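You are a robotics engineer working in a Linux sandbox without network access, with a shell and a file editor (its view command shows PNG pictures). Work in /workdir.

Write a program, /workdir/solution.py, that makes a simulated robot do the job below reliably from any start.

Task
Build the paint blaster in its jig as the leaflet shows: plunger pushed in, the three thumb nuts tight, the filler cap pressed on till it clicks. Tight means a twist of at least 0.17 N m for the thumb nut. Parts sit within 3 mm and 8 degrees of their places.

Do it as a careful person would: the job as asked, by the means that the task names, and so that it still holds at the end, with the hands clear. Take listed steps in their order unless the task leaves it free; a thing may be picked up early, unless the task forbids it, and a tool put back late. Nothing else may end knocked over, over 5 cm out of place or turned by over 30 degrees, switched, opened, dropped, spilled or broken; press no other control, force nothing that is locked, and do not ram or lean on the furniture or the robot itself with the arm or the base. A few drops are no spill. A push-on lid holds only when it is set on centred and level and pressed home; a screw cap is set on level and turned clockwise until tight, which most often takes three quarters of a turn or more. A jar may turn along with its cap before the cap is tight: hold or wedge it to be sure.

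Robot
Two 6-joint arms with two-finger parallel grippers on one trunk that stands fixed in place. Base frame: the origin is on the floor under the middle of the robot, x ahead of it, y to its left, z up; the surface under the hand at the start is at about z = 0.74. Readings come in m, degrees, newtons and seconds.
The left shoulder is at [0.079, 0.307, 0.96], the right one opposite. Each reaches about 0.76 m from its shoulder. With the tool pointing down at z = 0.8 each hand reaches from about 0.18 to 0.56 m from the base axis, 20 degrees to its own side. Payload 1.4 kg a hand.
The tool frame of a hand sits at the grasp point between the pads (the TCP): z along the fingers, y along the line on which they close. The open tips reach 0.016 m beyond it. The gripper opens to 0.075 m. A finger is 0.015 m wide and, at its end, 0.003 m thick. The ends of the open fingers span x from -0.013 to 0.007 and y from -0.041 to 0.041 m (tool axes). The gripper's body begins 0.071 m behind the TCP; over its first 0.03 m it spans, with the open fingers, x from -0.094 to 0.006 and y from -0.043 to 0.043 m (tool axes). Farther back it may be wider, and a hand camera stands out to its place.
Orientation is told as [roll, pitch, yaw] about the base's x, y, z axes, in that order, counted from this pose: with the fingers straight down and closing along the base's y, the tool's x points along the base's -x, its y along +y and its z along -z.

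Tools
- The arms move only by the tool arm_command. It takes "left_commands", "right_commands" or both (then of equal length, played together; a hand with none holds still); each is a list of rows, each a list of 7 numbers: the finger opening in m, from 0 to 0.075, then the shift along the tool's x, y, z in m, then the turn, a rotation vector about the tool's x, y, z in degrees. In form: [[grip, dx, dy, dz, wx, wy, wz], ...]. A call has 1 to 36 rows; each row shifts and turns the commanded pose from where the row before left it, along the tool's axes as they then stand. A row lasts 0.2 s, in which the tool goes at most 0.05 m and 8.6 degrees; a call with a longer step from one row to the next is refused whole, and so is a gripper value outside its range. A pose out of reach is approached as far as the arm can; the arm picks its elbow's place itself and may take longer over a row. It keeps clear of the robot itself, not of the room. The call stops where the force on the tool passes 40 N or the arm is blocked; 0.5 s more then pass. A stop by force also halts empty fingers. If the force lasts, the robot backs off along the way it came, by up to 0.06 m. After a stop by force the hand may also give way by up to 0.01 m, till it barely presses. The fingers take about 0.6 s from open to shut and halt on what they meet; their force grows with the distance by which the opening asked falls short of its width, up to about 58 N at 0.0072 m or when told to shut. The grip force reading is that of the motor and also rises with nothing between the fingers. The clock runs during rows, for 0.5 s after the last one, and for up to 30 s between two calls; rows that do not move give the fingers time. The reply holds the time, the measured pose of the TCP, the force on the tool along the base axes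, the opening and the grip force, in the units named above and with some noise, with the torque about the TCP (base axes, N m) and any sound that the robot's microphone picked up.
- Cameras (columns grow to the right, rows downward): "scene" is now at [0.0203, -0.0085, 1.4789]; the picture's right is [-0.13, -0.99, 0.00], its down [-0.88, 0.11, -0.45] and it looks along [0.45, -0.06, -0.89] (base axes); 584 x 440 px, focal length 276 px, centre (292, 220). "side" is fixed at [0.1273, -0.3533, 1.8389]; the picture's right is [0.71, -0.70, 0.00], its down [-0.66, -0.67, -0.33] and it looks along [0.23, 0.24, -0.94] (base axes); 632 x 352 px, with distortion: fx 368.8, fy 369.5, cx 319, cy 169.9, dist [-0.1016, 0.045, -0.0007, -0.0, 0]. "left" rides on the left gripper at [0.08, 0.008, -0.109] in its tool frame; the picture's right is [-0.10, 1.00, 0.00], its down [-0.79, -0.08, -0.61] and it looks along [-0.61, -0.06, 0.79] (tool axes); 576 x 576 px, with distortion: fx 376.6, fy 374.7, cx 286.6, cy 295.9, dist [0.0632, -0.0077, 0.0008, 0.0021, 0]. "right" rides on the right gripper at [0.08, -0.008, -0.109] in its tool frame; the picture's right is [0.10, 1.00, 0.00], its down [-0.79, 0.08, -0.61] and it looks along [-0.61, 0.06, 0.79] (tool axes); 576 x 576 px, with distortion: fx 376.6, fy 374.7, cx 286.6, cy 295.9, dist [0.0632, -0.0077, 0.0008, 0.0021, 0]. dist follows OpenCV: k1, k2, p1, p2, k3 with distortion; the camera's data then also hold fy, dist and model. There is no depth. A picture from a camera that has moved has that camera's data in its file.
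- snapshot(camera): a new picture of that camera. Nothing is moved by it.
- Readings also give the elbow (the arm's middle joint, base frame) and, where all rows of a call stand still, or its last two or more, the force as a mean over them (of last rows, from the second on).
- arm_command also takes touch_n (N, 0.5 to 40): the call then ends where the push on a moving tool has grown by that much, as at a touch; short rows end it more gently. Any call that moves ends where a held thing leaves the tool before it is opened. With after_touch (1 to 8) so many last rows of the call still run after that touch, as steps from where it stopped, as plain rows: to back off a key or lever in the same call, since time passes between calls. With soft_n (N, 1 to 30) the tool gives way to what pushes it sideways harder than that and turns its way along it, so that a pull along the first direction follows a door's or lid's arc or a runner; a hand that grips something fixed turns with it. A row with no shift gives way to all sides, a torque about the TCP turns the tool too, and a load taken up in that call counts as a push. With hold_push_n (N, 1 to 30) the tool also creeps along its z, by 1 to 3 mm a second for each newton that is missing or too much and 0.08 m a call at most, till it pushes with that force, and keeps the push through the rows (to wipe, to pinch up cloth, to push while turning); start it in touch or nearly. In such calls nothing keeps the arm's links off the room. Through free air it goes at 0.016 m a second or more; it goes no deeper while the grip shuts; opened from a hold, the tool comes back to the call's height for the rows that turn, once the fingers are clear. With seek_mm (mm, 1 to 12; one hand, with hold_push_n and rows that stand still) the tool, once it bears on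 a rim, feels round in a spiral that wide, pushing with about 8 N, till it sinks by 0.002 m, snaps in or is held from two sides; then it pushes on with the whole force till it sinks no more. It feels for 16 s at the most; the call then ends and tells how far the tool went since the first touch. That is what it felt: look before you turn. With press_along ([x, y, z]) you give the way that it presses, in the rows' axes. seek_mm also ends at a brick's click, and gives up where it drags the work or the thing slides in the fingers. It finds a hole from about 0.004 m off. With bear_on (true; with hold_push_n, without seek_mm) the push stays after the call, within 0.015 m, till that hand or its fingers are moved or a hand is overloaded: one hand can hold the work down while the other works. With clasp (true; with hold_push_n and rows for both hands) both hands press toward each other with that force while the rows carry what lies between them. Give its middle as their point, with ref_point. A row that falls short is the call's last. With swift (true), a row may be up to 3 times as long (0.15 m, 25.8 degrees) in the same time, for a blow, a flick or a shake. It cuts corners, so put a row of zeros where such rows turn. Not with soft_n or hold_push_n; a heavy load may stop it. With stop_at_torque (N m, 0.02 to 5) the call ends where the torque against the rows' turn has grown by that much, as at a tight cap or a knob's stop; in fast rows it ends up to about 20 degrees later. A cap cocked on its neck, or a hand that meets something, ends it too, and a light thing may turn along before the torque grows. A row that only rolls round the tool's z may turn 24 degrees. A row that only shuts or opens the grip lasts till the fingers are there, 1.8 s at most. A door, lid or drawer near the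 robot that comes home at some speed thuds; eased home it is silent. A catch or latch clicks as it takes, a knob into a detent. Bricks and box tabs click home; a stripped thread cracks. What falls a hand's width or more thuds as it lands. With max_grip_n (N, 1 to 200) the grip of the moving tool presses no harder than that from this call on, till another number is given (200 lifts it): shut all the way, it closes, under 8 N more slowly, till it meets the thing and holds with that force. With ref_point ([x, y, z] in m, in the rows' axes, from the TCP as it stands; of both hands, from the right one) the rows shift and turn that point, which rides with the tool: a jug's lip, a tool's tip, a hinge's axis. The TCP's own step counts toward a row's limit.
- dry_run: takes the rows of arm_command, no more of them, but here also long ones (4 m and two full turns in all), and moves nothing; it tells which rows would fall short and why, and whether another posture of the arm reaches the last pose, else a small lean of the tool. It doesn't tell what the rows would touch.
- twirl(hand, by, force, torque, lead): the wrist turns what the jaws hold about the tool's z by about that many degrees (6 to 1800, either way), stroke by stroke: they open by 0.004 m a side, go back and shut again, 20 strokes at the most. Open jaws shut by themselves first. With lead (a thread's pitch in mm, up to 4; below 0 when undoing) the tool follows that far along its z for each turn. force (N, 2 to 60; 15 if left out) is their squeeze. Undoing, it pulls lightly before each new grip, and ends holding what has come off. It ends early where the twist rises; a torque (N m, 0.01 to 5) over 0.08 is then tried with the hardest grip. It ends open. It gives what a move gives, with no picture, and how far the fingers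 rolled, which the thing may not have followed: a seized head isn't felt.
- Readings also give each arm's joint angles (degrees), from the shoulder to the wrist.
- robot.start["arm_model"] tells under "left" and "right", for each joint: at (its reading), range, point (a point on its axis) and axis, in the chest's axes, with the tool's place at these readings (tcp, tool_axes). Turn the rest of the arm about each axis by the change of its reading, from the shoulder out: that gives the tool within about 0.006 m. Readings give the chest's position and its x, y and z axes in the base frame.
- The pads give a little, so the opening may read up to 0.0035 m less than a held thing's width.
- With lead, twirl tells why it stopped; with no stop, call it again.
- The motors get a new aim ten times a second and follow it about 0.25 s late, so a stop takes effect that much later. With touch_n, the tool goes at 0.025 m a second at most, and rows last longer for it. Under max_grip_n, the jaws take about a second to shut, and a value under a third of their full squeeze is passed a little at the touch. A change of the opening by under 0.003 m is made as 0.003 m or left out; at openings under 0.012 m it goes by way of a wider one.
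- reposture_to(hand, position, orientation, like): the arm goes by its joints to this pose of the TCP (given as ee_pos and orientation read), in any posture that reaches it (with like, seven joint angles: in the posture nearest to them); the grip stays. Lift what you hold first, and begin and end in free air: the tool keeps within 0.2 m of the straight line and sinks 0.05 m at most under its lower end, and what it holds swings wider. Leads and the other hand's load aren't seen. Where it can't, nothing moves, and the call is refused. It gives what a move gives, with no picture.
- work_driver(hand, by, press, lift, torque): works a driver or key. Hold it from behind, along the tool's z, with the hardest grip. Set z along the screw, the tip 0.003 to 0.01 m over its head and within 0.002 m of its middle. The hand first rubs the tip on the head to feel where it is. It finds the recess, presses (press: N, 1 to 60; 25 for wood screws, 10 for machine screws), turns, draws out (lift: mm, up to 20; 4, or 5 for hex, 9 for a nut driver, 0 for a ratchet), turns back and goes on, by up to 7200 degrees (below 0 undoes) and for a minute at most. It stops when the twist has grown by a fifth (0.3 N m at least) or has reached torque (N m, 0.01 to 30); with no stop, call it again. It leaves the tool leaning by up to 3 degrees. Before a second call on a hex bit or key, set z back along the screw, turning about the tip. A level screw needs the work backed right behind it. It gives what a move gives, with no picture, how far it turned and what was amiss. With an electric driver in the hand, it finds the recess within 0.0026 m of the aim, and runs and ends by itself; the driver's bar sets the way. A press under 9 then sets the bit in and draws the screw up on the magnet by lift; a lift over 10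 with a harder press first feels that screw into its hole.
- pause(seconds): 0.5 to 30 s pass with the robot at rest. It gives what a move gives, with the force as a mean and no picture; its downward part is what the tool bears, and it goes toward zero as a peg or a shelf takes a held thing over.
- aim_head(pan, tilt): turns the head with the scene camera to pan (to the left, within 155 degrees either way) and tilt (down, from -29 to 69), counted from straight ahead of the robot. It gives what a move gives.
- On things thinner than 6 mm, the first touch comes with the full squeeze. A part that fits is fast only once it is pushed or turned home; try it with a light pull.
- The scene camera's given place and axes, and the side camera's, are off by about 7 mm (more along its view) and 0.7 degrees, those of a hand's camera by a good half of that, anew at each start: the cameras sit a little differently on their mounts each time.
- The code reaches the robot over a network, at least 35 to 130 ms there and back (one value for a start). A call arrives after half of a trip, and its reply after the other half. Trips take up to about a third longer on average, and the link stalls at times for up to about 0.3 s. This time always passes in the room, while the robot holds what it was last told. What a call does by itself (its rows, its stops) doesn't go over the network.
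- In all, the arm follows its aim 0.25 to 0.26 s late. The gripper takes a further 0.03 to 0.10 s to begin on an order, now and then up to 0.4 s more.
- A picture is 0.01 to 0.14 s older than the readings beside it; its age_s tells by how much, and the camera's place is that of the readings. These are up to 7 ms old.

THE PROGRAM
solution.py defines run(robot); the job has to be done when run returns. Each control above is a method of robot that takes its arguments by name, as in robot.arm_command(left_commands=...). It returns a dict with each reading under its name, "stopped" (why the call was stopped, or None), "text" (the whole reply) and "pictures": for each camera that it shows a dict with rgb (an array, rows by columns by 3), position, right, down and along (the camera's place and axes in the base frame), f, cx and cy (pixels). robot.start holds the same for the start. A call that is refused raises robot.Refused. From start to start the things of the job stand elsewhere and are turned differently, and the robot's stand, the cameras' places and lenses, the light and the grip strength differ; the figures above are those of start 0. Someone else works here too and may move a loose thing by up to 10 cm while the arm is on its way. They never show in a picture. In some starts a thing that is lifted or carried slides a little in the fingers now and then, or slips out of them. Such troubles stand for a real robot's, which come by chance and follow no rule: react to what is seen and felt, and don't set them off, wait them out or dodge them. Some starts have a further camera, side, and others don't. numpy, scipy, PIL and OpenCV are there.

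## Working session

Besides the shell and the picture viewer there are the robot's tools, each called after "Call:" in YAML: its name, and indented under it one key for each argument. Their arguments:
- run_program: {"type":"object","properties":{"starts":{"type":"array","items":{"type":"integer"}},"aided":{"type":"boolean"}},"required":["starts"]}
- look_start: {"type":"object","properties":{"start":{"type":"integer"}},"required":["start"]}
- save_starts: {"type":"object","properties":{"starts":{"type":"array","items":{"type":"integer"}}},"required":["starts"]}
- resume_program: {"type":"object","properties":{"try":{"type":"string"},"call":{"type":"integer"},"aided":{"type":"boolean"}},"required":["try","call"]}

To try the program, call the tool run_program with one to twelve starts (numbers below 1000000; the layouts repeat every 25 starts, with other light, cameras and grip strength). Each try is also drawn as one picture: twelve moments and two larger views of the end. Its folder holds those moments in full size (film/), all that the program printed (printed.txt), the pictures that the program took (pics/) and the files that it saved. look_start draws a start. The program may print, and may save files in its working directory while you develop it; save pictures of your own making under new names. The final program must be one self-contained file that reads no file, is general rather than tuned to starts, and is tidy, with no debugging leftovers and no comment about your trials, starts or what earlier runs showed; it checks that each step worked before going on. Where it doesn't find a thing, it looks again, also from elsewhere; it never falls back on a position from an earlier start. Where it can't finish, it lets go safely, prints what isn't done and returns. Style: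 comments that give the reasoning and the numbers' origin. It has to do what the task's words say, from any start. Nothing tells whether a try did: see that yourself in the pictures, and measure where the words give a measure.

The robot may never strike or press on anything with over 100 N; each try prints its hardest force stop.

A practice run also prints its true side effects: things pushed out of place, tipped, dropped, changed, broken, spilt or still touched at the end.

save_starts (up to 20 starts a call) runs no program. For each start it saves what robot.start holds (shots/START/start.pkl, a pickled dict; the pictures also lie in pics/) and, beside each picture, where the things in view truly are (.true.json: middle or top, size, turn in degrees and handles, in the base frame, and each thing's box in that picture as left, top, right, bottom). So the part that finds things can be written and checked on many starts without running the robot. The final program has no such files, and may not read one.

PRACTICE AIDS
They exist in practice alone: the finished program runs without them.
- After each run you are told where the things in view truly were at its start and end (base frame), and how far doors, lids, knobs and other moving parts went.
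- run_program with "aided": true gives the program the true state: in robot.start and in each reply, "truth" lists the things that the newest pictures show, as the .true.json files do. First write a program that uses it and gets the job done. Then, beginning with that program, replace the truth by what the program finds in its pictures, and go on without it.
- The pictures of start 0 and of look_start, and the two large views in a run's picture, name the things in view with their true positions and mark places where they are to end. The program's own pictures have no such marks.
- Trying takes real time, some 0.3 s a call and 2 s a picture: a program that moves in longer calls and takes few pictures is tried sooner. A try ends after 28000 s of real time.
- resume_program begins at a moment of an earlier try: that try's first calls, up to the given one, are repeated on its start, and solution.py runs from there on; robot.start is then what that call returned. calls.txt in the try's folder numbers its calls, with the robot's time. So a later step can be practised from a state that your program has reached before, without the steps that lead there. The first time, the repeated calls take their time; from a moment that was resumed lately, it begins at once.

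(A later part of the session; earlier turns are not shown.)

```bash
cd /workdir; cat src/c_models.py src/d_arm.py
```

```text
# ---------------------------------------------------------------------------------------------
# The things. Their sizes are measured from close pictures of the kit and of the grippers.
# ---------------------------------------------------------------------------------------------
TABLE = 740.0       # the world's z is counted so that the table is here; each arm is calibrated to it
BOARD = 8.0         # thickness of the jig's board
AXIS = 17.0         # height above the board of the axis that the inner parts share


def painted(paint, *solids):
    return [(solid, paint) for solid in solids]


def rod(y, z, profile, n=16):
    """Round solid along x; the profile lists (radius, x)."""
    return along_x(lathe(y, z, profile, n))


def hole(x, y, r, z):
    return post(x, y, r, z - 1, z + 0.1, 12)


# The blaster's frame: x toward the muzzle, y toward the tank, z up from the board, and the origin
# at the lower rear corner of the body.
BODY = [(3.9, 0), (214.2, 0), (220, 5.8), (220, 64.7), (214.9, 69.8), (11.9, 69.8), (0, 57.9), (0, 3.9)]
HANDLE = [(4, -0.2), (-13.3, -74.4), (-8.4, -80.1), (19.7, -80.1), (26.9, -73.6), (43.6, -0.2)]
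STUDS = [(16.8, 54.1), (206.2, 34.1), (8.8, -66.2)]


def jig_items():
    teal = [prism(BODY, 0, 2.9), prism(HANDLE, 0, 2.9), post(57.9, 13.5, 7.2, 2.9, 11)]
    teal += walls(BODY, 2.9, 2.9, 16, [(0, 0, 48.9, 66.9, 10.4), (2, 1, 15.2, 26.7, 12),
                                       (2, 1, 45.3, 58.5, 10.9), (4, 0, 97.7, 80.2, 8.8)])
    teal += walls(HANDLE, 2.9, 2.9, 16) + [post(89, y, 2.3, 2.9, 20.5, 12) for y in (19.9, 49.9)]
    teal += [post(x, y, 4.5, 2.9, 31.5) for x, y in STUDS]
    # Pockets: middle, opening, turn, height of the floor and of the rim.
    for x, y, dx, dy, yaw, floor, rim in ((152.1, 20.9, 80.1, 28, 0, 3.1, 9), (147.1, 52, 73.8, 15.6, 0, 8.9, 12.3),
                                          (201.3, 52, 19.6, 17.7, 0, 7.6, 10.4), (37.9, 30, 21.6, 12.7, 0, 10.5, 16.1),
                                          (16.9, -31.3, 21.6, 41.7, -13, 3.1, 9.6)):
        teal += pocket(x, y, dx, dy, 2.9, rim, 3.3, yaw)
        teal.append(apply(flat(x, y, 0, yaw), box(-dx / 2, dx / 2, -dy / 2, dy / 2, 1, floor)))
    pegs = [(6, -86.7), (90, -7), (185.1, -6.7), (-6.6, 29.8), (40, 76.2), (185.1, 76.3), (226.5, 35.7)]
    return (painted('teal', *teal) + painted('black', *[post(x, y, 5.6, 0, 5, 12) for x, y in pegs])
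            + painted('metal', post(57.9, 13.5, 1.8, 11, 27, 8), *[post(x, y, 3.1, 31.5, 44, 12) for x, y in STUDS])
            + painted('wood', box(-30, 270, -98.3, 133.2, -BOARD, 0)))


JIG = Shape(jig_items(), 2.5)
# The leaflet leans back by 30 degrees; its frame is at the middle of its foot, x away from the reader.
LEAFLET = Shape(painted('white', apply(turn(Y, 30), box(0, 3, -210, 210, 0, 303))), 8)
# The corners of the table top; the jig is screwed to it.
TOP = np.array([(-520, -190), (775, 460)])
# The plate that the arms stand on, in the base frame. Going by its own readings, the robot also keeps
# its hands 16 mm off the plate's lower edge.
PLATE = Shape(painted('black', box(-100, 160, -450, 450, 800, 895)), 12), np.eye(4)
KEEP_OUT = Shape(painted('black', box(-100, 176, -450, 450, 800, 850)), 12), np.eye(4)

# A finger in the tool frame: z, far edge (the near edge is x = 6), inner and outer face from the pad.
FINGER = [(16, -4.9, 0, 2.8), (4, -15.9, 0, 4.9), (-8, -26.7, 0.55, 6.8), (-22, -39.3, 1.4, 11.9),
          (-36, -52.6, 2.1, 18.5), (-54, -85, 2.1, 27), (-68, -100, 2.1, 27)]


@functools.cache
def hand_shape(opening, pieces='fingers roots body wrist'):
    """The gripper at that opening in whole mm, or some pieces of it."""
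    solids = {'fingers': [], 'roots': [], 'body': [box(-96, 6, -52, 52, -96, -65)],
              'wrist': [apply(shift(87, 0, -119) @ turn(Y, -37.6), box(-13, 13, -22, 22, -13, 13)),
                        box(-14, 85, -14, 14, -122, -110), post(-44, 0, 32, -130, -96, 8),
                        post(-44, 0, 85, -210, -130, 8)]}
    for s in (1, -1):
        rings = np.array([[(x, s * (opening / 2 + y), z) for x, y in ((far, a), (6, a), (6, b), (far, b))]
                          for z, far, a, b in FINGER])
        for k in range(len(rings) - 1):
            solids['fingers' if k < 4 else 'roots'].append(rings[k:k + 2])
    return Shape(painted('finger', *[s for name in pieces.split() for s in solids[name]]),
                 4 if 'wrist' in pieces else 2)


class Kind:
    """A kind of part, in a frame that has z = 0 under it and its axes as in the blaster.

    seats: its places in the blaster. period: the turn after which it looks the same (0: round).
    grips: (x, y, direction of closing or None for any, width, height of the finger tips, height at
    which the pads should bear, shifts allowed along the pads). rim: how high it sits if it misses
    its seat. squeeze: the grip in N. lies: its pose on a level top.
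    """

    def __init__(self, name, items, seats, period, grips, rim, squeeze=25, rough=False, lies=np.eye(4)):
        self.name, self.seats, self.period, self.grips = name, seats, period, grips
        self.rim, self.squeeze, self.lies = rim, squeeze, lies
        self.shape = Shape(items, 1.5 if np.ptp(np.vstack([s[0] for s, _ in items]), axis=0).max() < 120 else 3, rough)
        # The portion in the first paint is what shows as a patch: its middle, and its size, long side first.
        self.paint = items[0][1]
        V = np.vstack([s.reshape(-1, 3) for s, paint in items if paint == self.paint])
        self.patch, self.size = (V.min(0) + V.max(0)) / 2, np.r_[np.sort(np.ptp(V, axis=0)[:2])[::-1], np.ptp(V[:, 2])]


def rounded_box(a, b, h, r):
    c = np.radians([90 * k + 30 * j for k in range(4) for j in range(4)])
    corner = np.repeat([(1, 1), (-1, 1), (-1, -1), (1, -1)], 4, 0) * (a - r, b - r)
    return np.array([np.c_[corner + r * max(np.cos(t), 0.01) * np.c_[np.cos(c), np.sin(c)],
                           np.full(16, (r if k < 4 else h - r) + r * np.sin(t))]
                     for k, t in enumerate(np.radians([-90, -60, -30, 0, 0, 30, 60, 90]))])


def spool(paint, half, flange, side, r):
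    """A tube between two square flanges."""
    return painted(paint, rod(0, side, [(r, flange - half), (r, half - flange)], 20),
                   *[box(x, x + flange, -side, side, 0, 2 * side) for x in (-half, half - flange)])


def tank_items():
    # The body is a super-ellipsoid: a little fuller than an ellipsoid, seen from the side.
    t = np.radians(np.linspace(-82, 82, 12))
    body = lathe(0, 0, np.c_[np.cos(t) ** 0.72, np.sign(t) * np.abs(np.sin(t)) ** 0.72], 28)
    neck = apply(shift(-11.3, 0, 18) @ turn(Z, 90), rod(0, 0, [(7.9, -32.5), (7.9, -20)]))
    return painted('pink', body * (48, 25.9, 18.3) + (0, 0, 18), post(15.6, 0, 7.9, 18, 42), neck,
                   *[box(-22.4, -0.2, y, y + 3.7, 7.3, 28.7) for y in (-36.2, -28.5)])


CHAMBER = Kind('air chamber', painted('blue', rounded_box(10.85, 21, 25.8, 4.5)), [flat(16.9, -31.3, 3, -13)], 180,
               [(0, 0, 0, 22, 14.5, 19, (0, -6, 6)), (0, 0, 90, 42, 14.5, 19, (0,))], 6.6)
VALVE = Kind('valve block',
             painted('purple', prism([(-15.1, -21.1), (-11.2, -25), (14.9, -25), (14.9, 25), (-11.2, 25),
                                      (-15.1, 21.1)], 0.7, 24.1))
             + painted('hole', hole(0, -15, 2.8, 24.1), hole(0, 15, 2.8, 24.1))
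             + painted('metal', *[rod(y, 13.7, [(2.9, 14.9), (2.9, 19.4)], 12) for y in (-15, 15)]),
             [flat(89, 34.9, 3, 0)], 360, [(0, 0, 0, 30, 12, 18, (0,)), (0, 0, 90, 50, 14.5, 19, (0,))], 17.5)
CYLINDER = Kind('pump cylinder',
                spool('white', 40, 5.2, 14, 12.2) + painted('hole', rod(0, 14, [(5.5, 39), (5.5, 40.1)])),
                [flat(152.1, 20.9, 3, 0)], 360, [(0, 0, 90, 24.4, 11, 14, (0, -10, 10, -22, 22))], 6)
PLUNGER = Kind('plunger', painted('yellow', box(31.2, 48, -11, 11, 0, 22))
               + painted('rod', rod(0, 11, [(3.8, -48), (4.8, -47), (4.8, 31.2)])),
               [flat(197, 20.9, AXIS - 11, 0)], 360,
               [(39.6, 0, 90, 22, 5, 13, (0,)), (39.6, 0, 90, 22, 13, 17.5, (0,)),
                (-5, 0, 90, 9.6, 7.5, 11, (0, -18, -33, 18))], 4, 40,
               lies=shift(z=8.5) @ turn(Y, -4.5) @ shift(z=-11))
NOZZLE = Kind('nozzle', painted('orange', box(-22.5, -3.1, -9, 9, 0, 18), rod(0, 9, [(5.7, -3.1), (5.7, 8.2)]),
                                rod(0, 9, [(8.8, 8.2), (8.8, 15.2), (4.6, 22.5)])),
              [flat(214.1, 52, 8, 0)], 360,
              [(0, 0, 0, 45, 4.5, 9, (0,)), (-12.8, 0, 90, 18, 8.5, 13, (0, -5, 5))], 2.5)
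BARREL = Kind('barrel', spool('metal', 37, 4.8, 8, 6.1), [flat(147.1, 52, 9, 0)], 180,
              [(0, 0, 90, 12.2, 4.3, 8, (0, -10, 10))], 3.3)
SPRING = Kind('spring', painted('metal', rod(0, 6.5, [(6.7, -11), (6.7, 11)])), [flat(37.9, 30, 10.5, 0)], 180,
              [(0, 0, 0, 22, 6.3, 9, (0,)), (0, 0, 90, 13, 3, 6.5, (0,))], 5.6, 15, rough=True)
TRIGGER = Kind('trigger',
               painted('red', post(0, 0, 8.2, 0.4, 11.6),
                       *[prism(o, 0.4, 11.6) for o in ([(-5, 0), (5.7, 0), (3.1, 22), (-4.7, 22)],
                                                       [(-6, 0), (-6.1, -27.8), (1.7, -25.9), (6.8, 0)],
                                                       [(-6.1, -27.8), (1.9, -38.9), (7.7, -41), (1.7, -25.9)])])
               + painted('hole', hole(0, 0, 2.4, 11.6)),
               [flat(57.9, 13.5, 11, 0)], 360,
               [(0, 0, 0, 16.4, 4.5, 8, (0, -2.5, 2.5)), (3.5, -9.5, 97, 64, 3.5, 7.5, (0,))], 16)
TANK = Kind('tank', tank_items(), [flat(100.3, 98.8, 0, 0)], 360,
            [(9, 0, 90, 49.5, 16.5, 18.5, (0, -4, 4, -8, 8)), (15.6, 0, None, 15.8, 37, 39.5, (0,))], 8, 40)
COVER = Kind('cover', painted('teal', prism(BODY, 0, 15.8), prism(HANDLE, 0, 15.8))
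             + painted('yellow', box(48.6, 143.5, 24.4, 37.6, 15.8, 25.4))
             + painted('hole', *[hole(x, y, 3.5, 15.8) for x, y in STUDS])
             + painted('white', *[box(x, x + 4.1, 13.4, 59, 15, 16.1) for x in (157.7, 166.7, 175.7)]),
             [flat(0, 0, 16.5, 0)], 360, [(90, 31, 90, 15, 17.5, 22, (0, -12, 12))], 15, 55)
NUT = Kind('thumb nut', painted('black', post(0, 0, 11.7, 0.3, 10.6, 24)) + painted('hole', hole(0, 0, 3.3, 10.6)),
           [flat(x, y, 32, 0) for x, y in STUDS], 0, [(0, 0, None, 23.4, 2.5, 7, (0,))], 12)
CAP = Kind('filler cap', painted('yellow', post(0, 0, 11.3, 0.6, 11.3, 24)), [TANK.seats[0] @ shift(15.6, 0, 34)], 0,
           [(0, 0, None, 23, 4.5, 8, (0,))], 8, 40)
# A wooden rest for the plunger, which has to stay where it is.
REST = Kind('plunger rest', painted('wood', box(-62, 62, -32, 32, 0, 5)), [], 180, [], 0)
# The leaflet's order, steps 2 to 10.
ORDER = [CHAMBER, VALVE, CYLINDER, PLUNGER, NOZZLE, BARREL, SPRING, TRIGGER, TANK, COVER, NUT, NUT, NUT, CAP]
# ---------------------------------------------------------------------------------------------
# The arms. Link lengths and joint ranges are those of robot.start['arm_model']; both arms are
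# alike once the joints are counted the same way round.
# ---------------------------------------------------------------------------------------------
UPPER, FORE, BEND = 264.0, 252.24, 13.76      # the elbow is straight when it reads BEND degrees
FLIP = pose(np.diag([-1.0, 1.0, -1.0]))       # the tool's axes when the fingers point straight down
WRIST_TO_TOOL = shift(-44, 0, -166.3) @ FLIP
# The joints keep 5 degrees off their stops, and the elbow 22 off the straight, where it loses control.
LOWEST, HIGHEST = np.array([(-110, -83, 36, -83, -83, -113), (110, 113, 170, 83, 83, 113)], float)
WIDE = 75.0         # the widest opening
CRUISE = TABLE + 72     # the studs end 52 above the table; hand and load travel 20 higher
# What the readings don't know: joint offsets (degrees), the place of the arm's foot (mm), the
# camera's seat (mm, radians) and the play in the gears (degrees), which is new after every move.
ERROR_SPREAD = np.r_[[3.0] * 6, [12.0] * 3, spread_of(4.5, 0.45), [0.16] * 6]
# Measured by pressing on the board: the joints' stiffness in N m a radian, and their friction in degrees.
STIFFNESS = np.array([80, 80, 80, 10, 10, 10])
FRICTION = (0.3, 0.48, 0.25, 0.35, 0.28, 0.28)
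OFFSETS, FOOT, SEAT, PLAY = slice(0, 6), slice(6, 9), slice(9, 15), slice(15, 21)


    """This attempt came to nothing, but another may do better."""


def forward(q):
    """The tool's pose, seen from the arm's foot, for six joint angles in degrees."""
    return (turn(Z, q[0]) @ shift(20) @ turn(Y, q[1]) @ shift(z=UPPER) @ turn(Y, q[2] - 90) @ shift(245, 0, 60)
            @ turn(Y, q[3] - 90) @ shift(z=-74) @ turn(X, q[4]) @ turn(Z, q[5]) @ WRIST_TO_TOOL)


def inverse(T):
    """The joint angles for one pose or many, elbow up. Out of reach, the elbow comes out bent backward."""
    x, y, z = np.moveaxis(T @ inv(WRIST_TO_TOOL), (-2, -1), (0, 1))[:3]
    swing = np.arctan2(y[3], x[3])
    x, y = x * np.cos(swing) + y * np.sin(swing), y * np.cos(swing) - x * np.sin(swing)
    pitch = np.arctan2(x[2], z[2])
    out, up = x[3] + 74 * np.sin(pitch) - 20, z[3] + 74 * np.cos(pitch)
    c = (out ** 2 + up ** 2 - UPPER ** 2 - FORE ** 2) / (2 * UPPER * FORE)
    elbow = np.arccos(np.clip(c, -1, 1)) + np.minimum(1 - c, 0)
    lean = np.arctan2(out, up) - np.arctan2(FORE * np.sin(elbow), UPPER + FORE * np.cos(elbow))
    q = np.stack([swing, lean, elbow, pitch - lean - elbow, -np.arcsin(y[2]), np.arctan2(y[0], y[1])], -1)
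    return np.degrees(q) + (0, 0, BEND, 180 - BEND, 0, 0)


def eased(poses, mm, degrees):
    """Poses along a path, at most that far apart, which start and end slowly."""
    steps = np.array([untwist(inv(A) @ B) for A, B in zip(poses, poses[1:])])
    length = np.maximum(np.linalg.norm(steps[:, :3], axis=1) / mm,
                        np.degrees(np.linalg.norm(steps[:, 3:], axis=1)) / degrees) + 1e-6
    rows = np.arange(np.ceil(length.sum() + min(length.sum(), 2)))
    speed = np.minimum(np.minimum(rows, rows[::-1]) + 1, 2.5)
    at = np.interp(np.cumsum(speed) / speed.sum() * length.sum(), np.r_[0, np.cumsum(length)], np.arange(len(poses)))
    index = np.minimum(at.astype(int), len(steps) - 1)
    return [poses[i] @ twist(steps[i] * (s - i)) for i, s in zip(index, at)]


def slopes_of(predict, errors):
    back, probes = inv(predict(errors)), np.diag(ERROR_SPREAD * 1e-4)
    return np.array([untwist(back @ predict(errors + e)) for e in probes]).T / probes.diagonal()


def tool_at(p, yaw, lean=0.0, roll=0.0):
    """The tool at p with its camera behind it as seen along yaw, and the fingers leaning forward."""
    return flat(*p, yaw) @ turn(Y, -lean) @ turn(X, roll) @ FLIP


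class Arm:
    """One arm with its camera. It takes and gives true poses in the world, and learns its own errors."""

    def __init__(self, robot, name):
        self.robot, self.name = robot, name
        self.side = 1 if name == 'left' else -1
        self.foot = np.array(robot.start['chest position']) * 1000 + (60, 300 * self.side, 0)
        self.errors, self.doubt = np.zeros(len(ERROR_SPREAD)), np.diag(ERROR_SPREAD ** 2)
        # Each joint's sag and friction in degrees, and their covariance.
        self.lag = np.c_[np.zeros(6), FRICTION]
        self.lag_doubt = np.tile(np.diag([0.3, 0.1]) ** 2, (6, 1, 1))
        self.opening, self.heard = WIDE, ''
        # The part in the fingers, the grasp on it, and its pose in the tool frame.
        self.load = self.grasp = self.held = None
        self.take(robot.start)
        self.aim = self.read
        self.told_seat = inv(self.read) @ Picture(robot.start['pictures'][name]).told

    def take(self, reply):
        turned = Rotation.from_euler('xyz', reply[self.name + '_orientation'], degrees=True).as_matrix()
        self.read = pose(turned, np.array(reply[self.name + '_ee_pos']) * 1000) @ FLIP
        self.width = reply[self.name + '_gripper_width'] * 1000
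        self.force, self.moment = (np.array(reply[self.name + key]) for key in ('_force', '_moment'))
        self.heard += str(reply.get('heard') or '')

    def placed(self, read, errors):
        q = inverse(shift(*-self.foot) @ read) + errors[OFFSETS] + errors[PLAY]
        return shift(*self.foot + errors[FOOT]) @ forward(q)

    @property
    def tool(self):
        return self.placed(self.read, self.errors)

    @property
    def holding(self):
        return self.load is not None and self.width > self.grasp.width - 6

    def seat(self, errors=None):
        """The camera's pose in the tool frame."""
        return self.told_seat @ twist((self.errors if errors is None else errors)[SEAT])

    def joints(self, T):
        """What the joints read when the tool truly is at T."""
        return inverse(shift(*-self.foot - self.errors[FOOT]) @ T) - self.errors[OFFSETS] - self.errors[PLAY]

    def slack(self, T):
        """Degrees that the joints have to spare at T; below zero it is out of reach."""
        q = self.joints(T)
        return np.minimum(q - LOWEST, HIGHEST - q).min(-1)

    def camera(self, errors):
        return self.placed(self.read, errors) @ self.seat(errors)

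    def bearing(self, p):
        return np.degrees(np.arctan2(p[1] - self.foot[1], p[0] - self.foot[0]))

    def facing(self, swing, out, z, lean=0.0):
        """The tool that far out from the foot, with its wrist straight."""
        return tool_at(apply(flat(*self.foot[:2], z, swing), (out, 0, 0)), swing, lean)

    def spread(self, predict):
        """The standard deviations of a pose that `predict` tells from the errors."""
        H = slopes_of(predict, self.errors)
        return np.sqrt((H @ self.doubt @ H.T).diagonal())

    def learn(self, predict, seen, cover):
        """Iterated Kalman step: such a pose was seen, with that covariance."""
        x = self.errors
        for _ in range(3):
            H = slopes_of(predict, x)
            gain = self.doubt @ H.T @ np.linalg.inv(H @ self.doubt @ H.T + cover)
            x = self.errors + gain @ (untwist(inv(predict(x)) @ seen) + H @ (x - self.errors))
        self.errors, self.doubt = x, self.doubt - gain @ H @ self.doubt

    def touched(self, z):
        """Learns from the finger tips resting lightly on that level."""
        tips = np.array([(x, y * self.width, 16) for x in (-11, 7) for y in (-0.5, 0.5)])
        tip = shift(*tips[apply(self.tool, tips)[:, 2].argmin()])
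        # The tips are felt about half a mm before they are seen to touch.
        seen = shift(*(self.tool @ tip)[:2, 3], z + 0.5)
        say('touched', (self.tool @ tip)[2, 3] - z - 0.5)  # dev
        self.learn(lambda e: shift(*(self.placed(self.read, e) @ tip)[:3, 3]), seen, np.diag([1e4, 1e4, 0.3 ** 2, 1, 1, 1]))

    def loosen(self, share):
        """After a move, that share of the play is unknown again."""
        keep = np.ones(len(self.errors))
        keep[PLAY] = np.sqrt(1 - share)
        self.errors = self.errors * keep
        self.doubt = self.doubt * np.outer(keep, keep) + np.diag((1 - keep ** 2) * ERROR_SPREAD ** 2)

    def send(self, aims, **options):
        """Commands these (joint angles, opening) pairs, one a row."""
        aims = [(shift(*self.foot) @ forward(q), opening) for q, opening in aims]
        while aims:
            rows = []
            while aims and len(rows) < 36:
                # A step beyond the robot's limits of 50 mm and 8.6 degrees (thrice that if swift) is split.
                step, self.opening = untwist(inv(self.aim) @ aims[0][0]), float(np.clip(aims[0][1], 0, WIDE))
                size = max(np.linalg.norm(step[:3]) / 49, np.degrees(np.linalg.norm(step[3:])) / 8.5)
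                size /= 3 if options.get('swift') else 1
                step = step / np.ceil(size) if size > 1 else step
                self.aim = self.aim @ twist(step) if size > 1 else aims.pop(0)[0]
                rows.append([self.opening / 1000, *(step[:3] / 1000).tolist(), *np.degrees(step[3:]).tolist()])
            reply = self.robot.arm_command(**{self.name + '_commands': rows}, **options)
            self.take(reply)
            if reply['stopped'] or 'out of reach' in reply['text']:
                # The robot has cut its commanded pose back, so the sag has to be learned anew.
                self.aim = self.read
                self.lag_doubt += np.diag([0.5, 0]) ** 2
                raise Again(reply['stopped'] or 'the robot found a pose out of reach')

    def drive(self, legs, mm, degrees):
        """For each row along the legs: the joint angles, the way that each joint turns, and the opening."""
        start, opening = self.tool, self.opening
        rows = [(self.joints(start), np.zeros(6), opening)]
        for leg in legs:
            if np.isscalar(leg):
                # The arm follows a quarter of a second late: a row lets it arrive before the fingers move.
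                opening = leg
                rows += [rows[-1], (*rows[-1][:2], opening)]
                continue
            path = [start] + eased([start, *np.reshape(leg, (-1, 4, 4))], mm, degrees)
            angles, start = self.joints(np.array(path)), path[-1]
            steps = np.diff(angles, axis=0)
            # A joint with under 0.04 degrees to go is better left alone.
            ways = np.sign(steps) * np.minimum(np.abs(steps).sum(0) / 0.04, 1) ** 2
            rows += [(q, way, opening) for q, way in zip(angles[1:], ways)]
        return map(np.array, zip(*rows[1:]))

    def move(self, *legs, mm=42.0, degrees=7.5, free=True, push=(0, 0, 0), **options):
        """Moves through the legs, each a pose, a list of poses or an opening, and comes to rest after each.

        Friction holds each joint some tenths of a degree behind its aim, so the aim leads by that
        much; at the end it goes to the middle of the dead band, lest the joint creep. What a move
        through free air still misses teaches the sag and the friction.
        """
        q, ways, openings = self.drive(legs, mm, degrees)
        sag, stick = self.lag[:, 0] + self.give(push, (0, 0, 10)), self.lag[:, 1]
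        free = free and not np.any(push)
        aims = list(zip(q + sag + stick * ways, openings))
        length = np.abs(np.diff(np.vstack([self.joints(self.tool), q]), axis=0)).sum(0)
        self.send([*aims, aims[-1], aims[-1], (q[-1] + sag, openings[-1])], **options)
        note('move', self.name, length, ways[-1], q[-1], self.joints(self.tool), self.lag.copy(), free, mm)  # dev
        if free:
            self.lag_doubt += np.diag([1, 0.03]) * min(0.02 + 0.005 * length.max(), 0.3) ** 2
            for j, miss in enumerate(q[-1] - self.joints(self.tool)):
                H, P = np.array([1, ways[-1, j]]), self.lag_doubt[j]
                if abs(H[1]) > 0.9:
                    gain = P @ H / (H @ P @ H + 0.15 ** 2)
                    self.lag[j] += gain * np.clip(miss, -0.8, 0.8)
                    self.lag_doubt[j] = P - np.outer(gain, H @ P)
            self.lag[:, 1] = np.maximum(self.lag[:, 1], 0.02)
        self.loosen(min(1.0, 0.3 + length.max() / 10))

    def give(self, force, point):
        """How far each joint's aim must lie beyond it for that force (N) at a point in the tool frame."""
        q = self.joints(self.tool)
        slopes = np.array([apply(forward(q + d), point) - apply(forward(q), point) for d in np.eye(6) * 1e-3])
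        return np.degrees(np.degrees(slopes @ force) / STIFFNESS)

    def fingers(self, opening, **options):
        self.send([(inverse(shift(*-self.foot) @ self.aim), opening)] * 2, **options)

    def snapshot(self):
        pic = Picture(self.robot.snapshot(camera=self.name)['pictures'][self.name])
        # The camera's told place is the newest reading, and with more digits.
        self.read = pic.told @ inv(self.told_seat)
        pic.cam = self.camera(self.errors)
        return pic
```

```bash
cd /workdir; cat src/e_bench.py src/f_find.py
```

```text
# ---------------------------------------------------------------------------------------------
# The bench: what stands where, how the hands get about, and how the jig calibrates them.
# ---------------------------------------------------------------------------------------------
class Failed(Exception):
    """A step that couldn't be done."""


class Part:
    def __init__(self, kind, T, score=0.0):
        self.kind, self.T, self.score, self.seated = kind, T, score, False
        # Whether its height and tilt have to be seen, too.
        self.aslant = kind is PLUNGER

    def put(self, T):
        self.T = T if self.aslant else flat(*T[:2, 3], self.T[2, 3], yaw_of(T))

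    @property
    def body(self):
        return self.kind.shape, self.T

    @property
    def middle(self):
        return apply(self.T, self.kind.shape.middle)


def clearance(body, others):
    """About the least distance in mm from a body to the others as it is lowered to its pose."""
    shape, T = body
    middle = apply(T, shape.middle)
    return min([other.room(apply(inv(B) @ T, shape.skin)) for other, B in others
                if np.linalg.norm((apply(B, other.middle) - middle)[:2]) < shape.radius + other.radius + MARGINS[-1]],
               default=MARGINS[-1])


def lowest(bodies):
    return min(apply(T, shape.verts)[:, 2].min() for shape, T in bodies)


class Bench:
    def __init__(self, robot):
        self.robot = robot
        self.arms = [Arm(robot, 'left'), Arm(robot, 'right')]
        self.jig = self.leaflet = None
        self.parts = []
        # What has come to nothing: how often each grasp missed, and the parts that had to be sought again.
        self.misses, self.doubted = collections.Counter(), []

    def bodies(self, but=None):
        """All that is known to lie on the table."""
        return [(JIG, self.jig)] + [p.body for p in self.parts if p is not but]

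    def loose(self, kind):
        return [p for p in self.parts if p.kind is kind and not p.seated]

    def forget(self, part):
        """Takes a part off the list, to be looked for anew. Gives where it was."""
        self.parts.remove(part)
        self.doubted.append(part)
        return part.middle

    @property
    def furniture(self):
        return [PLATE, self.leaflet] if self.leaflet else [PLATE]

    def room(self, arm, T, opening, but=None):
        """The room round the hand at T. The leaflet and the robot's plate are known 9 mm less well than the parts."""
        hand = hand_shape(round(opening))
        read = shift(*arm.foot) @ forward(arm.joints(T))
        return min(clearance((hand, T), self.bodies(but)), clearance((hand, T), self.furniture) - 9,
                   clearance((hand, read), [KEEP_OUT]) - 2)

    def space(self, part, T):
        """The room round a part that lies on the table at T."""
        corners = apply(inv(self.jig) @ T, part.kind.shape.verts)[:, :2]
        return min(clearance((part.kind.shape, T), self.bodies(but=part) + [self.leaflet]),
                   (corners - TOP[0]).min(), (TOP[1] - corners).min())

    def travel(self, arm, goal):
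        """Up, across by the joints and down."""
        def carried(T):
            return [(hand_shape(round(arm.width)), T)] + ([(arm.load.kind.shape, T @ arm.held)] if arm.load else [])

        def raised(T):
            return shift(z=max(0.0, CRUISE - lowest(carried(T)))) @ T

        def across(*stops):
            q = [arm.joints(T) for T in stops]
            q = np.vstack([np.linspace(a, b, int(np.abs(b - a).max() / 5) + 2) for a, b in zip(q, q[1:])])
            return [raised(arm.placed(shift(*arm.foot) @ forward(v), arm.errors)) for v in q]

        up, over = raised(arm.tool), raised(goal)
        # Where the leaflet or the robot's plate is in the way, the hand goes by way of mid-air.
        ways = [[up, over]] + [[up] + [arm.facing(arm.bearing(T[:3, 3]), out, 930) for T in (up, over)] + [over]
                               for out in (380, 300)]
        for stops in ways:
            path = across(*stops)
            room = [min(clearance(b, self.furniture + [KEEP_OUT]) for b in carried(T)) for T in path]
            if min(room) >= min(18, room[0], room[-1]):
                break
        arm.move(*[leg for leg, far in ((up, gap(arm.tool, up)[0] > 1), (path, True),
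                                        (goal, gap(goal, over)[0] > 1)) if far])

    def park(self, arm):
        """Folded and swung outward, the arm is clear of the other one and of the head's view."""
        goal = arm.facing(45 * arm.side, 235, 980)
        if gap(arm.tool, goal)[0] > 40:
            self.travel(arm, goal)

    def nearest(self, p):
        return self.arms[int(p[1] < 0)]

    def make_way(self, arm):
        self.park(self.arms[arm is self.arms[0]])

    def find_jig(self):
        """The shell is one of the large teal patches in the head's view."""
        for pan, tilt in ((None, None), (0, 55), (20, 60), (-20, 60)):
            if tilt:
                self.robot.aim_head(pan=pan, tilt=tilt)
            pic = Picture(self.robot.snapshot(camera='scene')['pictures']['scene'])
            fits = []
            for px in patches(hued(pic, 'teal', np.ones(pic.size[::-1], bool)))[:4]:
                # The muzzle points to the right, and the shell's middle of area is at (93, 20).
                T = flat(*pic.on_level(px.mean(0), TABLE + BOARD + 8)[0, :2], TABLE + BOARD, -90) @ shift(-93, -20)
                fits += search(pic, JIG, T, 45, np.arange(-15, 16, 3), count=2)
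            best = max(fits, key=lambda f: f.score, default=None)
            if best and best.score > 0.28:
                self.jig = flat(*best.T[:2, 3], TABLE + BOARD, yaw_of(best.T))
                # The leaflet stands somewhere behind the jig and faces the robot.
                fits = search(pic, LEAFLET, self.jig @ flat(105, 275, -BOARD, 90), 240, np.arange(-30, 31, 2), count=6)
                self.leaflet = LEAFLET, max(fits, key=lambda f: f.score).T
                return
        raise Failed('the jig is not in sight')

    def hand_in(self, arm, pic, pieces='fingers roots body'):
        return hand_shape(round(arm.width), pieces), pic.cam @ inv(arm.seat())

    def fix_camera(self, arm, pic):
        """Learns where the camera sits on the hand from the outline of the fingers."""
        shape, T = self.hand_in(arm, pic, 'fingers')
        spread = arm.spread(arm.seat)
        fit = Fit(pic, shape, T, 2 * spread + spread_of(0.3, 0.05), 24 if spread.max() > 1.5 else 3.5,
                  [self.hand_in(arm, pic, 'roots body')], pic.cam)
        if fit.score > 0.6:
            # The model of the fingers is good to some tenths of a mm, however often they are seen.
            cover = np.linalg.inv(fit.info + np.diag(spread_of(20, 3) ** -2.0)) * 4 + np.diag(spread_of(0.3, 0.05) ** 2)
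            arm.learn(arm.seat, inv(fit.T) @ pic.cam, cover)
            pic.cam = arm.camera(arm.errors)
        return fit

    def look(self, arm):
        """A picture from the hand's camera, with its pose as well known as can be."""
        pic = arm.snapshot()
        if not arm.load and arm.width > 40:
            self.fix_camera(arm, pic)
        pic.fixed = self.fix(arm, pic)
        pic.hand = self.hand_in(arm, pic)
        return pic

    def fix(self, arm, pic):
        """Learns from the jig where the camera truly is. Gives False if the jig doesn't show well."""
        others = [self.hand_in(arm, pic)] + [p.body for p in self.parts if p.seated]
        if arm.load:
            others.append((arm.load.kind.shape, arm.tool @ arm.held))
        spread = arm.spread(arm.camera)
        reach = pic.f[0] * np.linalg.norm(spread[3:]) + pic.scale(self.jig[:3, 3]) * np.linalg.norm(spread[:3])
        spread = 2 * spread + spread_of(3, 0.7)

        def refined(T, reach):
            return Fit(pic, JIG, T, spread, reach, others, pic.cam, most=900)

        fit = refined(self.jig, min(6 + 1.5 * reach, 24))
        if fit.length < 300:
            return False
        if fit.score < 0.5:
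            guesses = search(pic, JIG, self.jig, 70 if reach > 20 else 20, np.arange(-9, 10, 3), others, 3)
            fit = max([fit] + [refined(g.T, 16) for g in guesses], key=lambda f: f.score)
        if fit.score < 0.36:
            return False
        cover = np.linalg.inv(fit.info + np.diag(spread_of(50, 8) ** -2.0)) * 4
        arm.learn(arm.camera, self.jig @ inv(fit.T) @ pic.cam, cover)
        pic.cam = arm.camera(arm.errors)
        return True

    def visit(self, arm, p, distance, angle=0, leans=(0, 15, 30, 45)):
        """A picture of p from that far and about that many degrees to the side; None if there's no such view."""
        for lean, more in itertools.product(leans, (0, -20, 20, -40, 40, -70, 70)):
            T = tool_at((0, 0, 0), arm.bearing(p) + angle + more, lean)
            # The fingers begin 33 degrees off the tool's axis; the free half's middle is at 18.
            eye = arm.seat()[:3, 3] + distance * apply(turn(Y, -18), Z)
            T = shift(*p - apply(T, eye)) @ T
            if arm.slack(T) > 3 and lowest([(hand_shape(round(WIDE)), T)]) > CRUISE and self.room(arm, T, WIDE) >= 13:
                self.make_way(arm)
                arm.opening = WIDE
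                try:
                    self.travel(arm, T)
                except Again:
                    continue
                return self.look(arm)
        return None
# ---------------------------------------------------------------------------------------------
# Finding the loose parts. Patches in the picture only suggest them: the table bears splashes of
# the same paints, so the outline has to fit as well, and in every picture that shows the place.
# ---------------------------------------------------------------------------------------------
def bare_table(bench, pic):
    """A mask of the pixels that show the table top, or something loose on it."""
    px = np.stack(np.meshgrid(*[np.arange(2, n, 4) for n in pic.size]), -1)
    P = pic.on_level(px, TABLE)
    place = apply(inv(bench.jig), P)[:, :2]
    # Beyond 600 mm a pixel is too coarse for the small parts.
    bare = ((place > TOP[0] - 25) & (place < TOP[1])).all(1) & (np.linalg.norm(P - pic.cam[:3, 3], axis=1) < 600)
    known = [pic.hand, (JIG, bench.jig), *bench.furniture] + [p.body for p in bench.parts if p.seated]
    bare[bare] = cast([(shape, inv(pic.cam) @ T) for shape, T in known], pic.rays(px)[bare])[3] < 0
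    bare = cv2.resize(bare.reshape(px.shape[:2]).astype(np.uint8), pic.size.tolist(), interpolation=cv2.INTER_NEAREST)
    return cv2.erode(bare, disc(9)) > 0


def suggestions(bench, pic, kinds):
    """(kind, where the middle of its painted portion may be) for each patch of a fitting hue and size."""
    table = bare_table(bench, pic)
    if table.sum() < 2000:
        return
    # Grey parts show by their sharp edges alone; shadows are softer than 3.5% a pixel.
    tone = tones(pic.layer(0.9))
    sharp = np.hypot(*np.gradient(tone[..., 0])) > 0.035
    gaudy = np.linalg.norm(tone[..., 1:] - np.median(tone[table][:, 1:], axis=0), axis=2) > 0.25
    sharp &= table & (cv2.dilate(gaudy.astype(np.uint8), disc(7)) == 0)
    grey = patches(cv2.morphologyEx(cv2.morphologyEx(sharp.astype(np.uint8), cv2.MORPH_CLOSE, disc(11)),
                                    cv2.MORPH_OPEN, disc(5)))
    for kind in kinds:
        for px in grey if kind.paint in ('white', 'metal', 'black') else patches(hued(pic, kind.paint, table) & table):
            z = TABLE + kind.patch[2]
            (x, y), sides, _ = cv2.minAreaRect(pic.on_level(px, z)[:, :2].astype(np.float32))
            if 0.6 * kind.size[0] < max(sides) < 1.35 * np.linalg.norm(kind.size) + 14 and min(sides) > 0.4 * kind.size[1]:
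                yield kind, np.array([x, y, z]), pic.scale((x, y, z))


def refit(bench, pic, part, reach=7.0):
    """The part fitted anew within `reach` mm of where it is believed to be.

    Its apparent size tells its height less well than the arm does.
    """
    spread = spread_of((6, 6, 2), (12, 4, 8)) if part.aslant else spread_of((6, 6, 0.4), (0.5, 0.5, 8))
    return Fit(pic, part.kind.shape, part.T, spread, reach * pic.scale(part.middle), [pic.hand] + bench.bodies(but=part),
               part.T @ shift(*part.kind.shape.middle), most=300)


def seek_out(bench, pic, kind, p):
    """The best fit of that kind of part with its painted portion near p."""
    T = pose(kind.lies[:3, :3], p) @ shift(*-kind.patch)
    turns = np.arange(0, kind.period or 1, 4 if kind is COVER else 7.5)
    fits = search(pic, kind.shape, T, 7 + 0.12 * kind.size[0], turns, [pic.hand, (JIG, bench.jig)], 4, kind.patch)
    return max(fits, key=lambda f: f.score, default=None)


def overlap(a, b):
    return (REST not in (a.kind, b.kind) or a.kind is b.kind) and min(clearance(a.body, [b.body]), clearance(b.body, [a.body])) < -2


def bore_sign(bench, pic, part):
    """1 if the picture shows a bore at the cylinder's +x end or a shut -x end, -1 if the reverse, else 0."""
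    fit = refit(bench, pic, part, 5)
    sight = unit(apply(inv(fit.T), pic.cam[:3, 3]) - CYLINDER.shape.middle)
    end, a = np.sign(sight[0]), np.arange(12) * np.pi / 6
    P = apply(fit.T, [np.c_[np.full(12, 40 * end), r * np.cos(a), 14 + r * np.sin(a)] for r in (2.5, 9.5)])
    px, hiding = pic.pixels(P), [(s, inv(pic.cam) @ T) for s, T in [pic.hand] + bench.bodies(but=part)]
    # An end shows well enough when it is seen at 25 degrees or more.
    if fit.score < 0.35 or abs(sight[0]) < 0.42 or not pic.inside(px).all():
        return 0
    if (cast(hiding, pic.rays(px))[0] < apply(inv(pic.cam), P)[..., 2].ravel()).any():
        return 0
    middle, rim = np.median(tones(sample(pic.layer(0.6), px))[..., 0], axis=1)
    say('bore', pic.call, round(fit.score, 2), round(sight[0], 2), round(pic.scale(part.middle), 2), round(rim - middle, 2))  # dev
    # The bore is at least a third darker than the face round it.
    return end if rim - middle > 0.22 else -end


def find_bore(bench, part, pics):
    """Turns the cylinder's pose so that +x is its open end, and takes more pictures if need be."""
    sign = sum(bore_sign(bench, pic, part) for pic in pics if pic.inside(pic.pixels(part.middle)))
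    arm = bench.nearest(part.middle)
    for angle in (0, 180, 25, 205):
        angle = wrap(yaw_of(part.T) + angle - arm.bearing(part.middle))
        if abs(sign) < 2 and abs(angle) < 110 and (pic := bench.visit(arm, part.middle, 240, angle, (30, 45, 15, 0))):
            sign += bore_sign(bench, pic, part)
    say('BORE', sign)  # dev
    part.T = part.T @ turn(Z, 180 * (sign < 0))


def find_parts(bench, pics, wanted, least=0.28):
    """Adds to the bench's parts the best-founded ones of the wanted kinds, as many as are listed."""
    tried, found = [], []
    hints = [(scale, pic, kind, p) for pic in pics for kind, p, scale in suggestions(bench, pic, dict.fromkeys(wanted))]
    for _, pic, kind, p in sorted(hints, key=lambda h: -h[0]):
        known = any(f.kind.paint == kind.paint and f.score > 0.5 and f.kind.shape.depth_of(apply(inv(f.T), [p]))[0] > -6
                    for f in found + bench.parts)
        if known or sum(k is kind and np.linalg.norm(p - q) < 12 for k, q in tried) >= 3:
            continue
        tried.append((kind, p))
        fit = seek_out(bench, pic, kind, p)
        if fit is None or fit.score < 0.3 or fit.clear < 0.6:
            continue
        part = Part(kind, shift(z=TABLE))
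        part.put(fit.T)
        views = [q for q in pics if q.inside(q.pixels(part.middle)) and 0.6 < q.scale(part.middle) < 6]
        fits = [refit(bench, q, part, 5) for q in sorted(views, key=lambda q: -q.scale(part.middle))[:5]]
        fits = [f for f in fits if f.clear > 0.7]
        if fits:
            # Near views count most. A little weight on zero favours what is seen more than once.
            weights = np.array([f.length for f in fits])
            part.score = weights @ [f.score for f in fits] / (weights.sum() + 0.1 * weights.max())
            # What was twice tried for in vain at one place is likely no part at all.
            part.score *= 0.7 ** max(sum(d.kind is kind and np.linalg.norm(d.middle - part.middle) < 12
                                         for d in bench.doubted) - 1, 0)
            found.append(part)
    wanted = list(wanted)
    for part in sorted(found, key=lambda f: -f.score):
        if part.score > least and part.kind in wanted and not any(overlap(part, p) for p in bench.parts):
            bench.parts.append(part)
            wanted.remove(part.kind)
            if part.kind is CYLINDER:
                find_bore(bench, part, pics)
    bench.rivals = found  # dev
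    say('FOUND', [(p.kind.name, p.middle.round().tolist(), round(p.score, 2), p in bench.parts) for p in found], 'MISSING', [k.name for k in wanted])  # dev
    return wanted


# The views of each arm's half of the table: ahead of the jig's middle and to the arm's side of it,
# distance and angle. The first four, of the jig, also calibrate the arm.
VIEWS = [(0, 0, 400, 0), (0, 0, 280, 70), (0, 0, 280, -70), (0, 0, 260, 0),
         (200, 110, 360, 0), (200, 360, 380, 0), (30, 400, 380, 0), (-110, 380, 380, 0), (-110, 130, 340, 0)]


def survey(bench, wanted, angle=0):
    """Looks over the whole table. Gives the kinds that are still missing."""
    pics = [bench.visit(arm, apply(bench.jig, (105 - aside * arm.side, ahead, 0)), distance, turned + angle)
            for arm in bench.arms for ahead, aside, distance, turned in VIEWS]
    return find_parts(bench, [pic for pic in pics if pic], wanted)


def locate(bench, kind, near):
    """Finds one more part of that kind: round the place where it was, else anywhere."""
    if near is not None:
        pics, near = [], np.r_[near[:2], TABLE]
        for distance, angle in ((330, 0), (330, 60), (330, -60), (430, 20)):
            if pic := bench.visit(bench.nearest(near), near, distance, angle):
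                pics.append(pic)
                if not find_parts(bench, pics, [kind], 0.42 if len(pics) < 3 else 0.3):
                    return
    for angle in (40, -40):
        if not survey(bench, [kind], angle):
            return
    raise Failed(f'the {kind.name} is nowhere to be seen')
```

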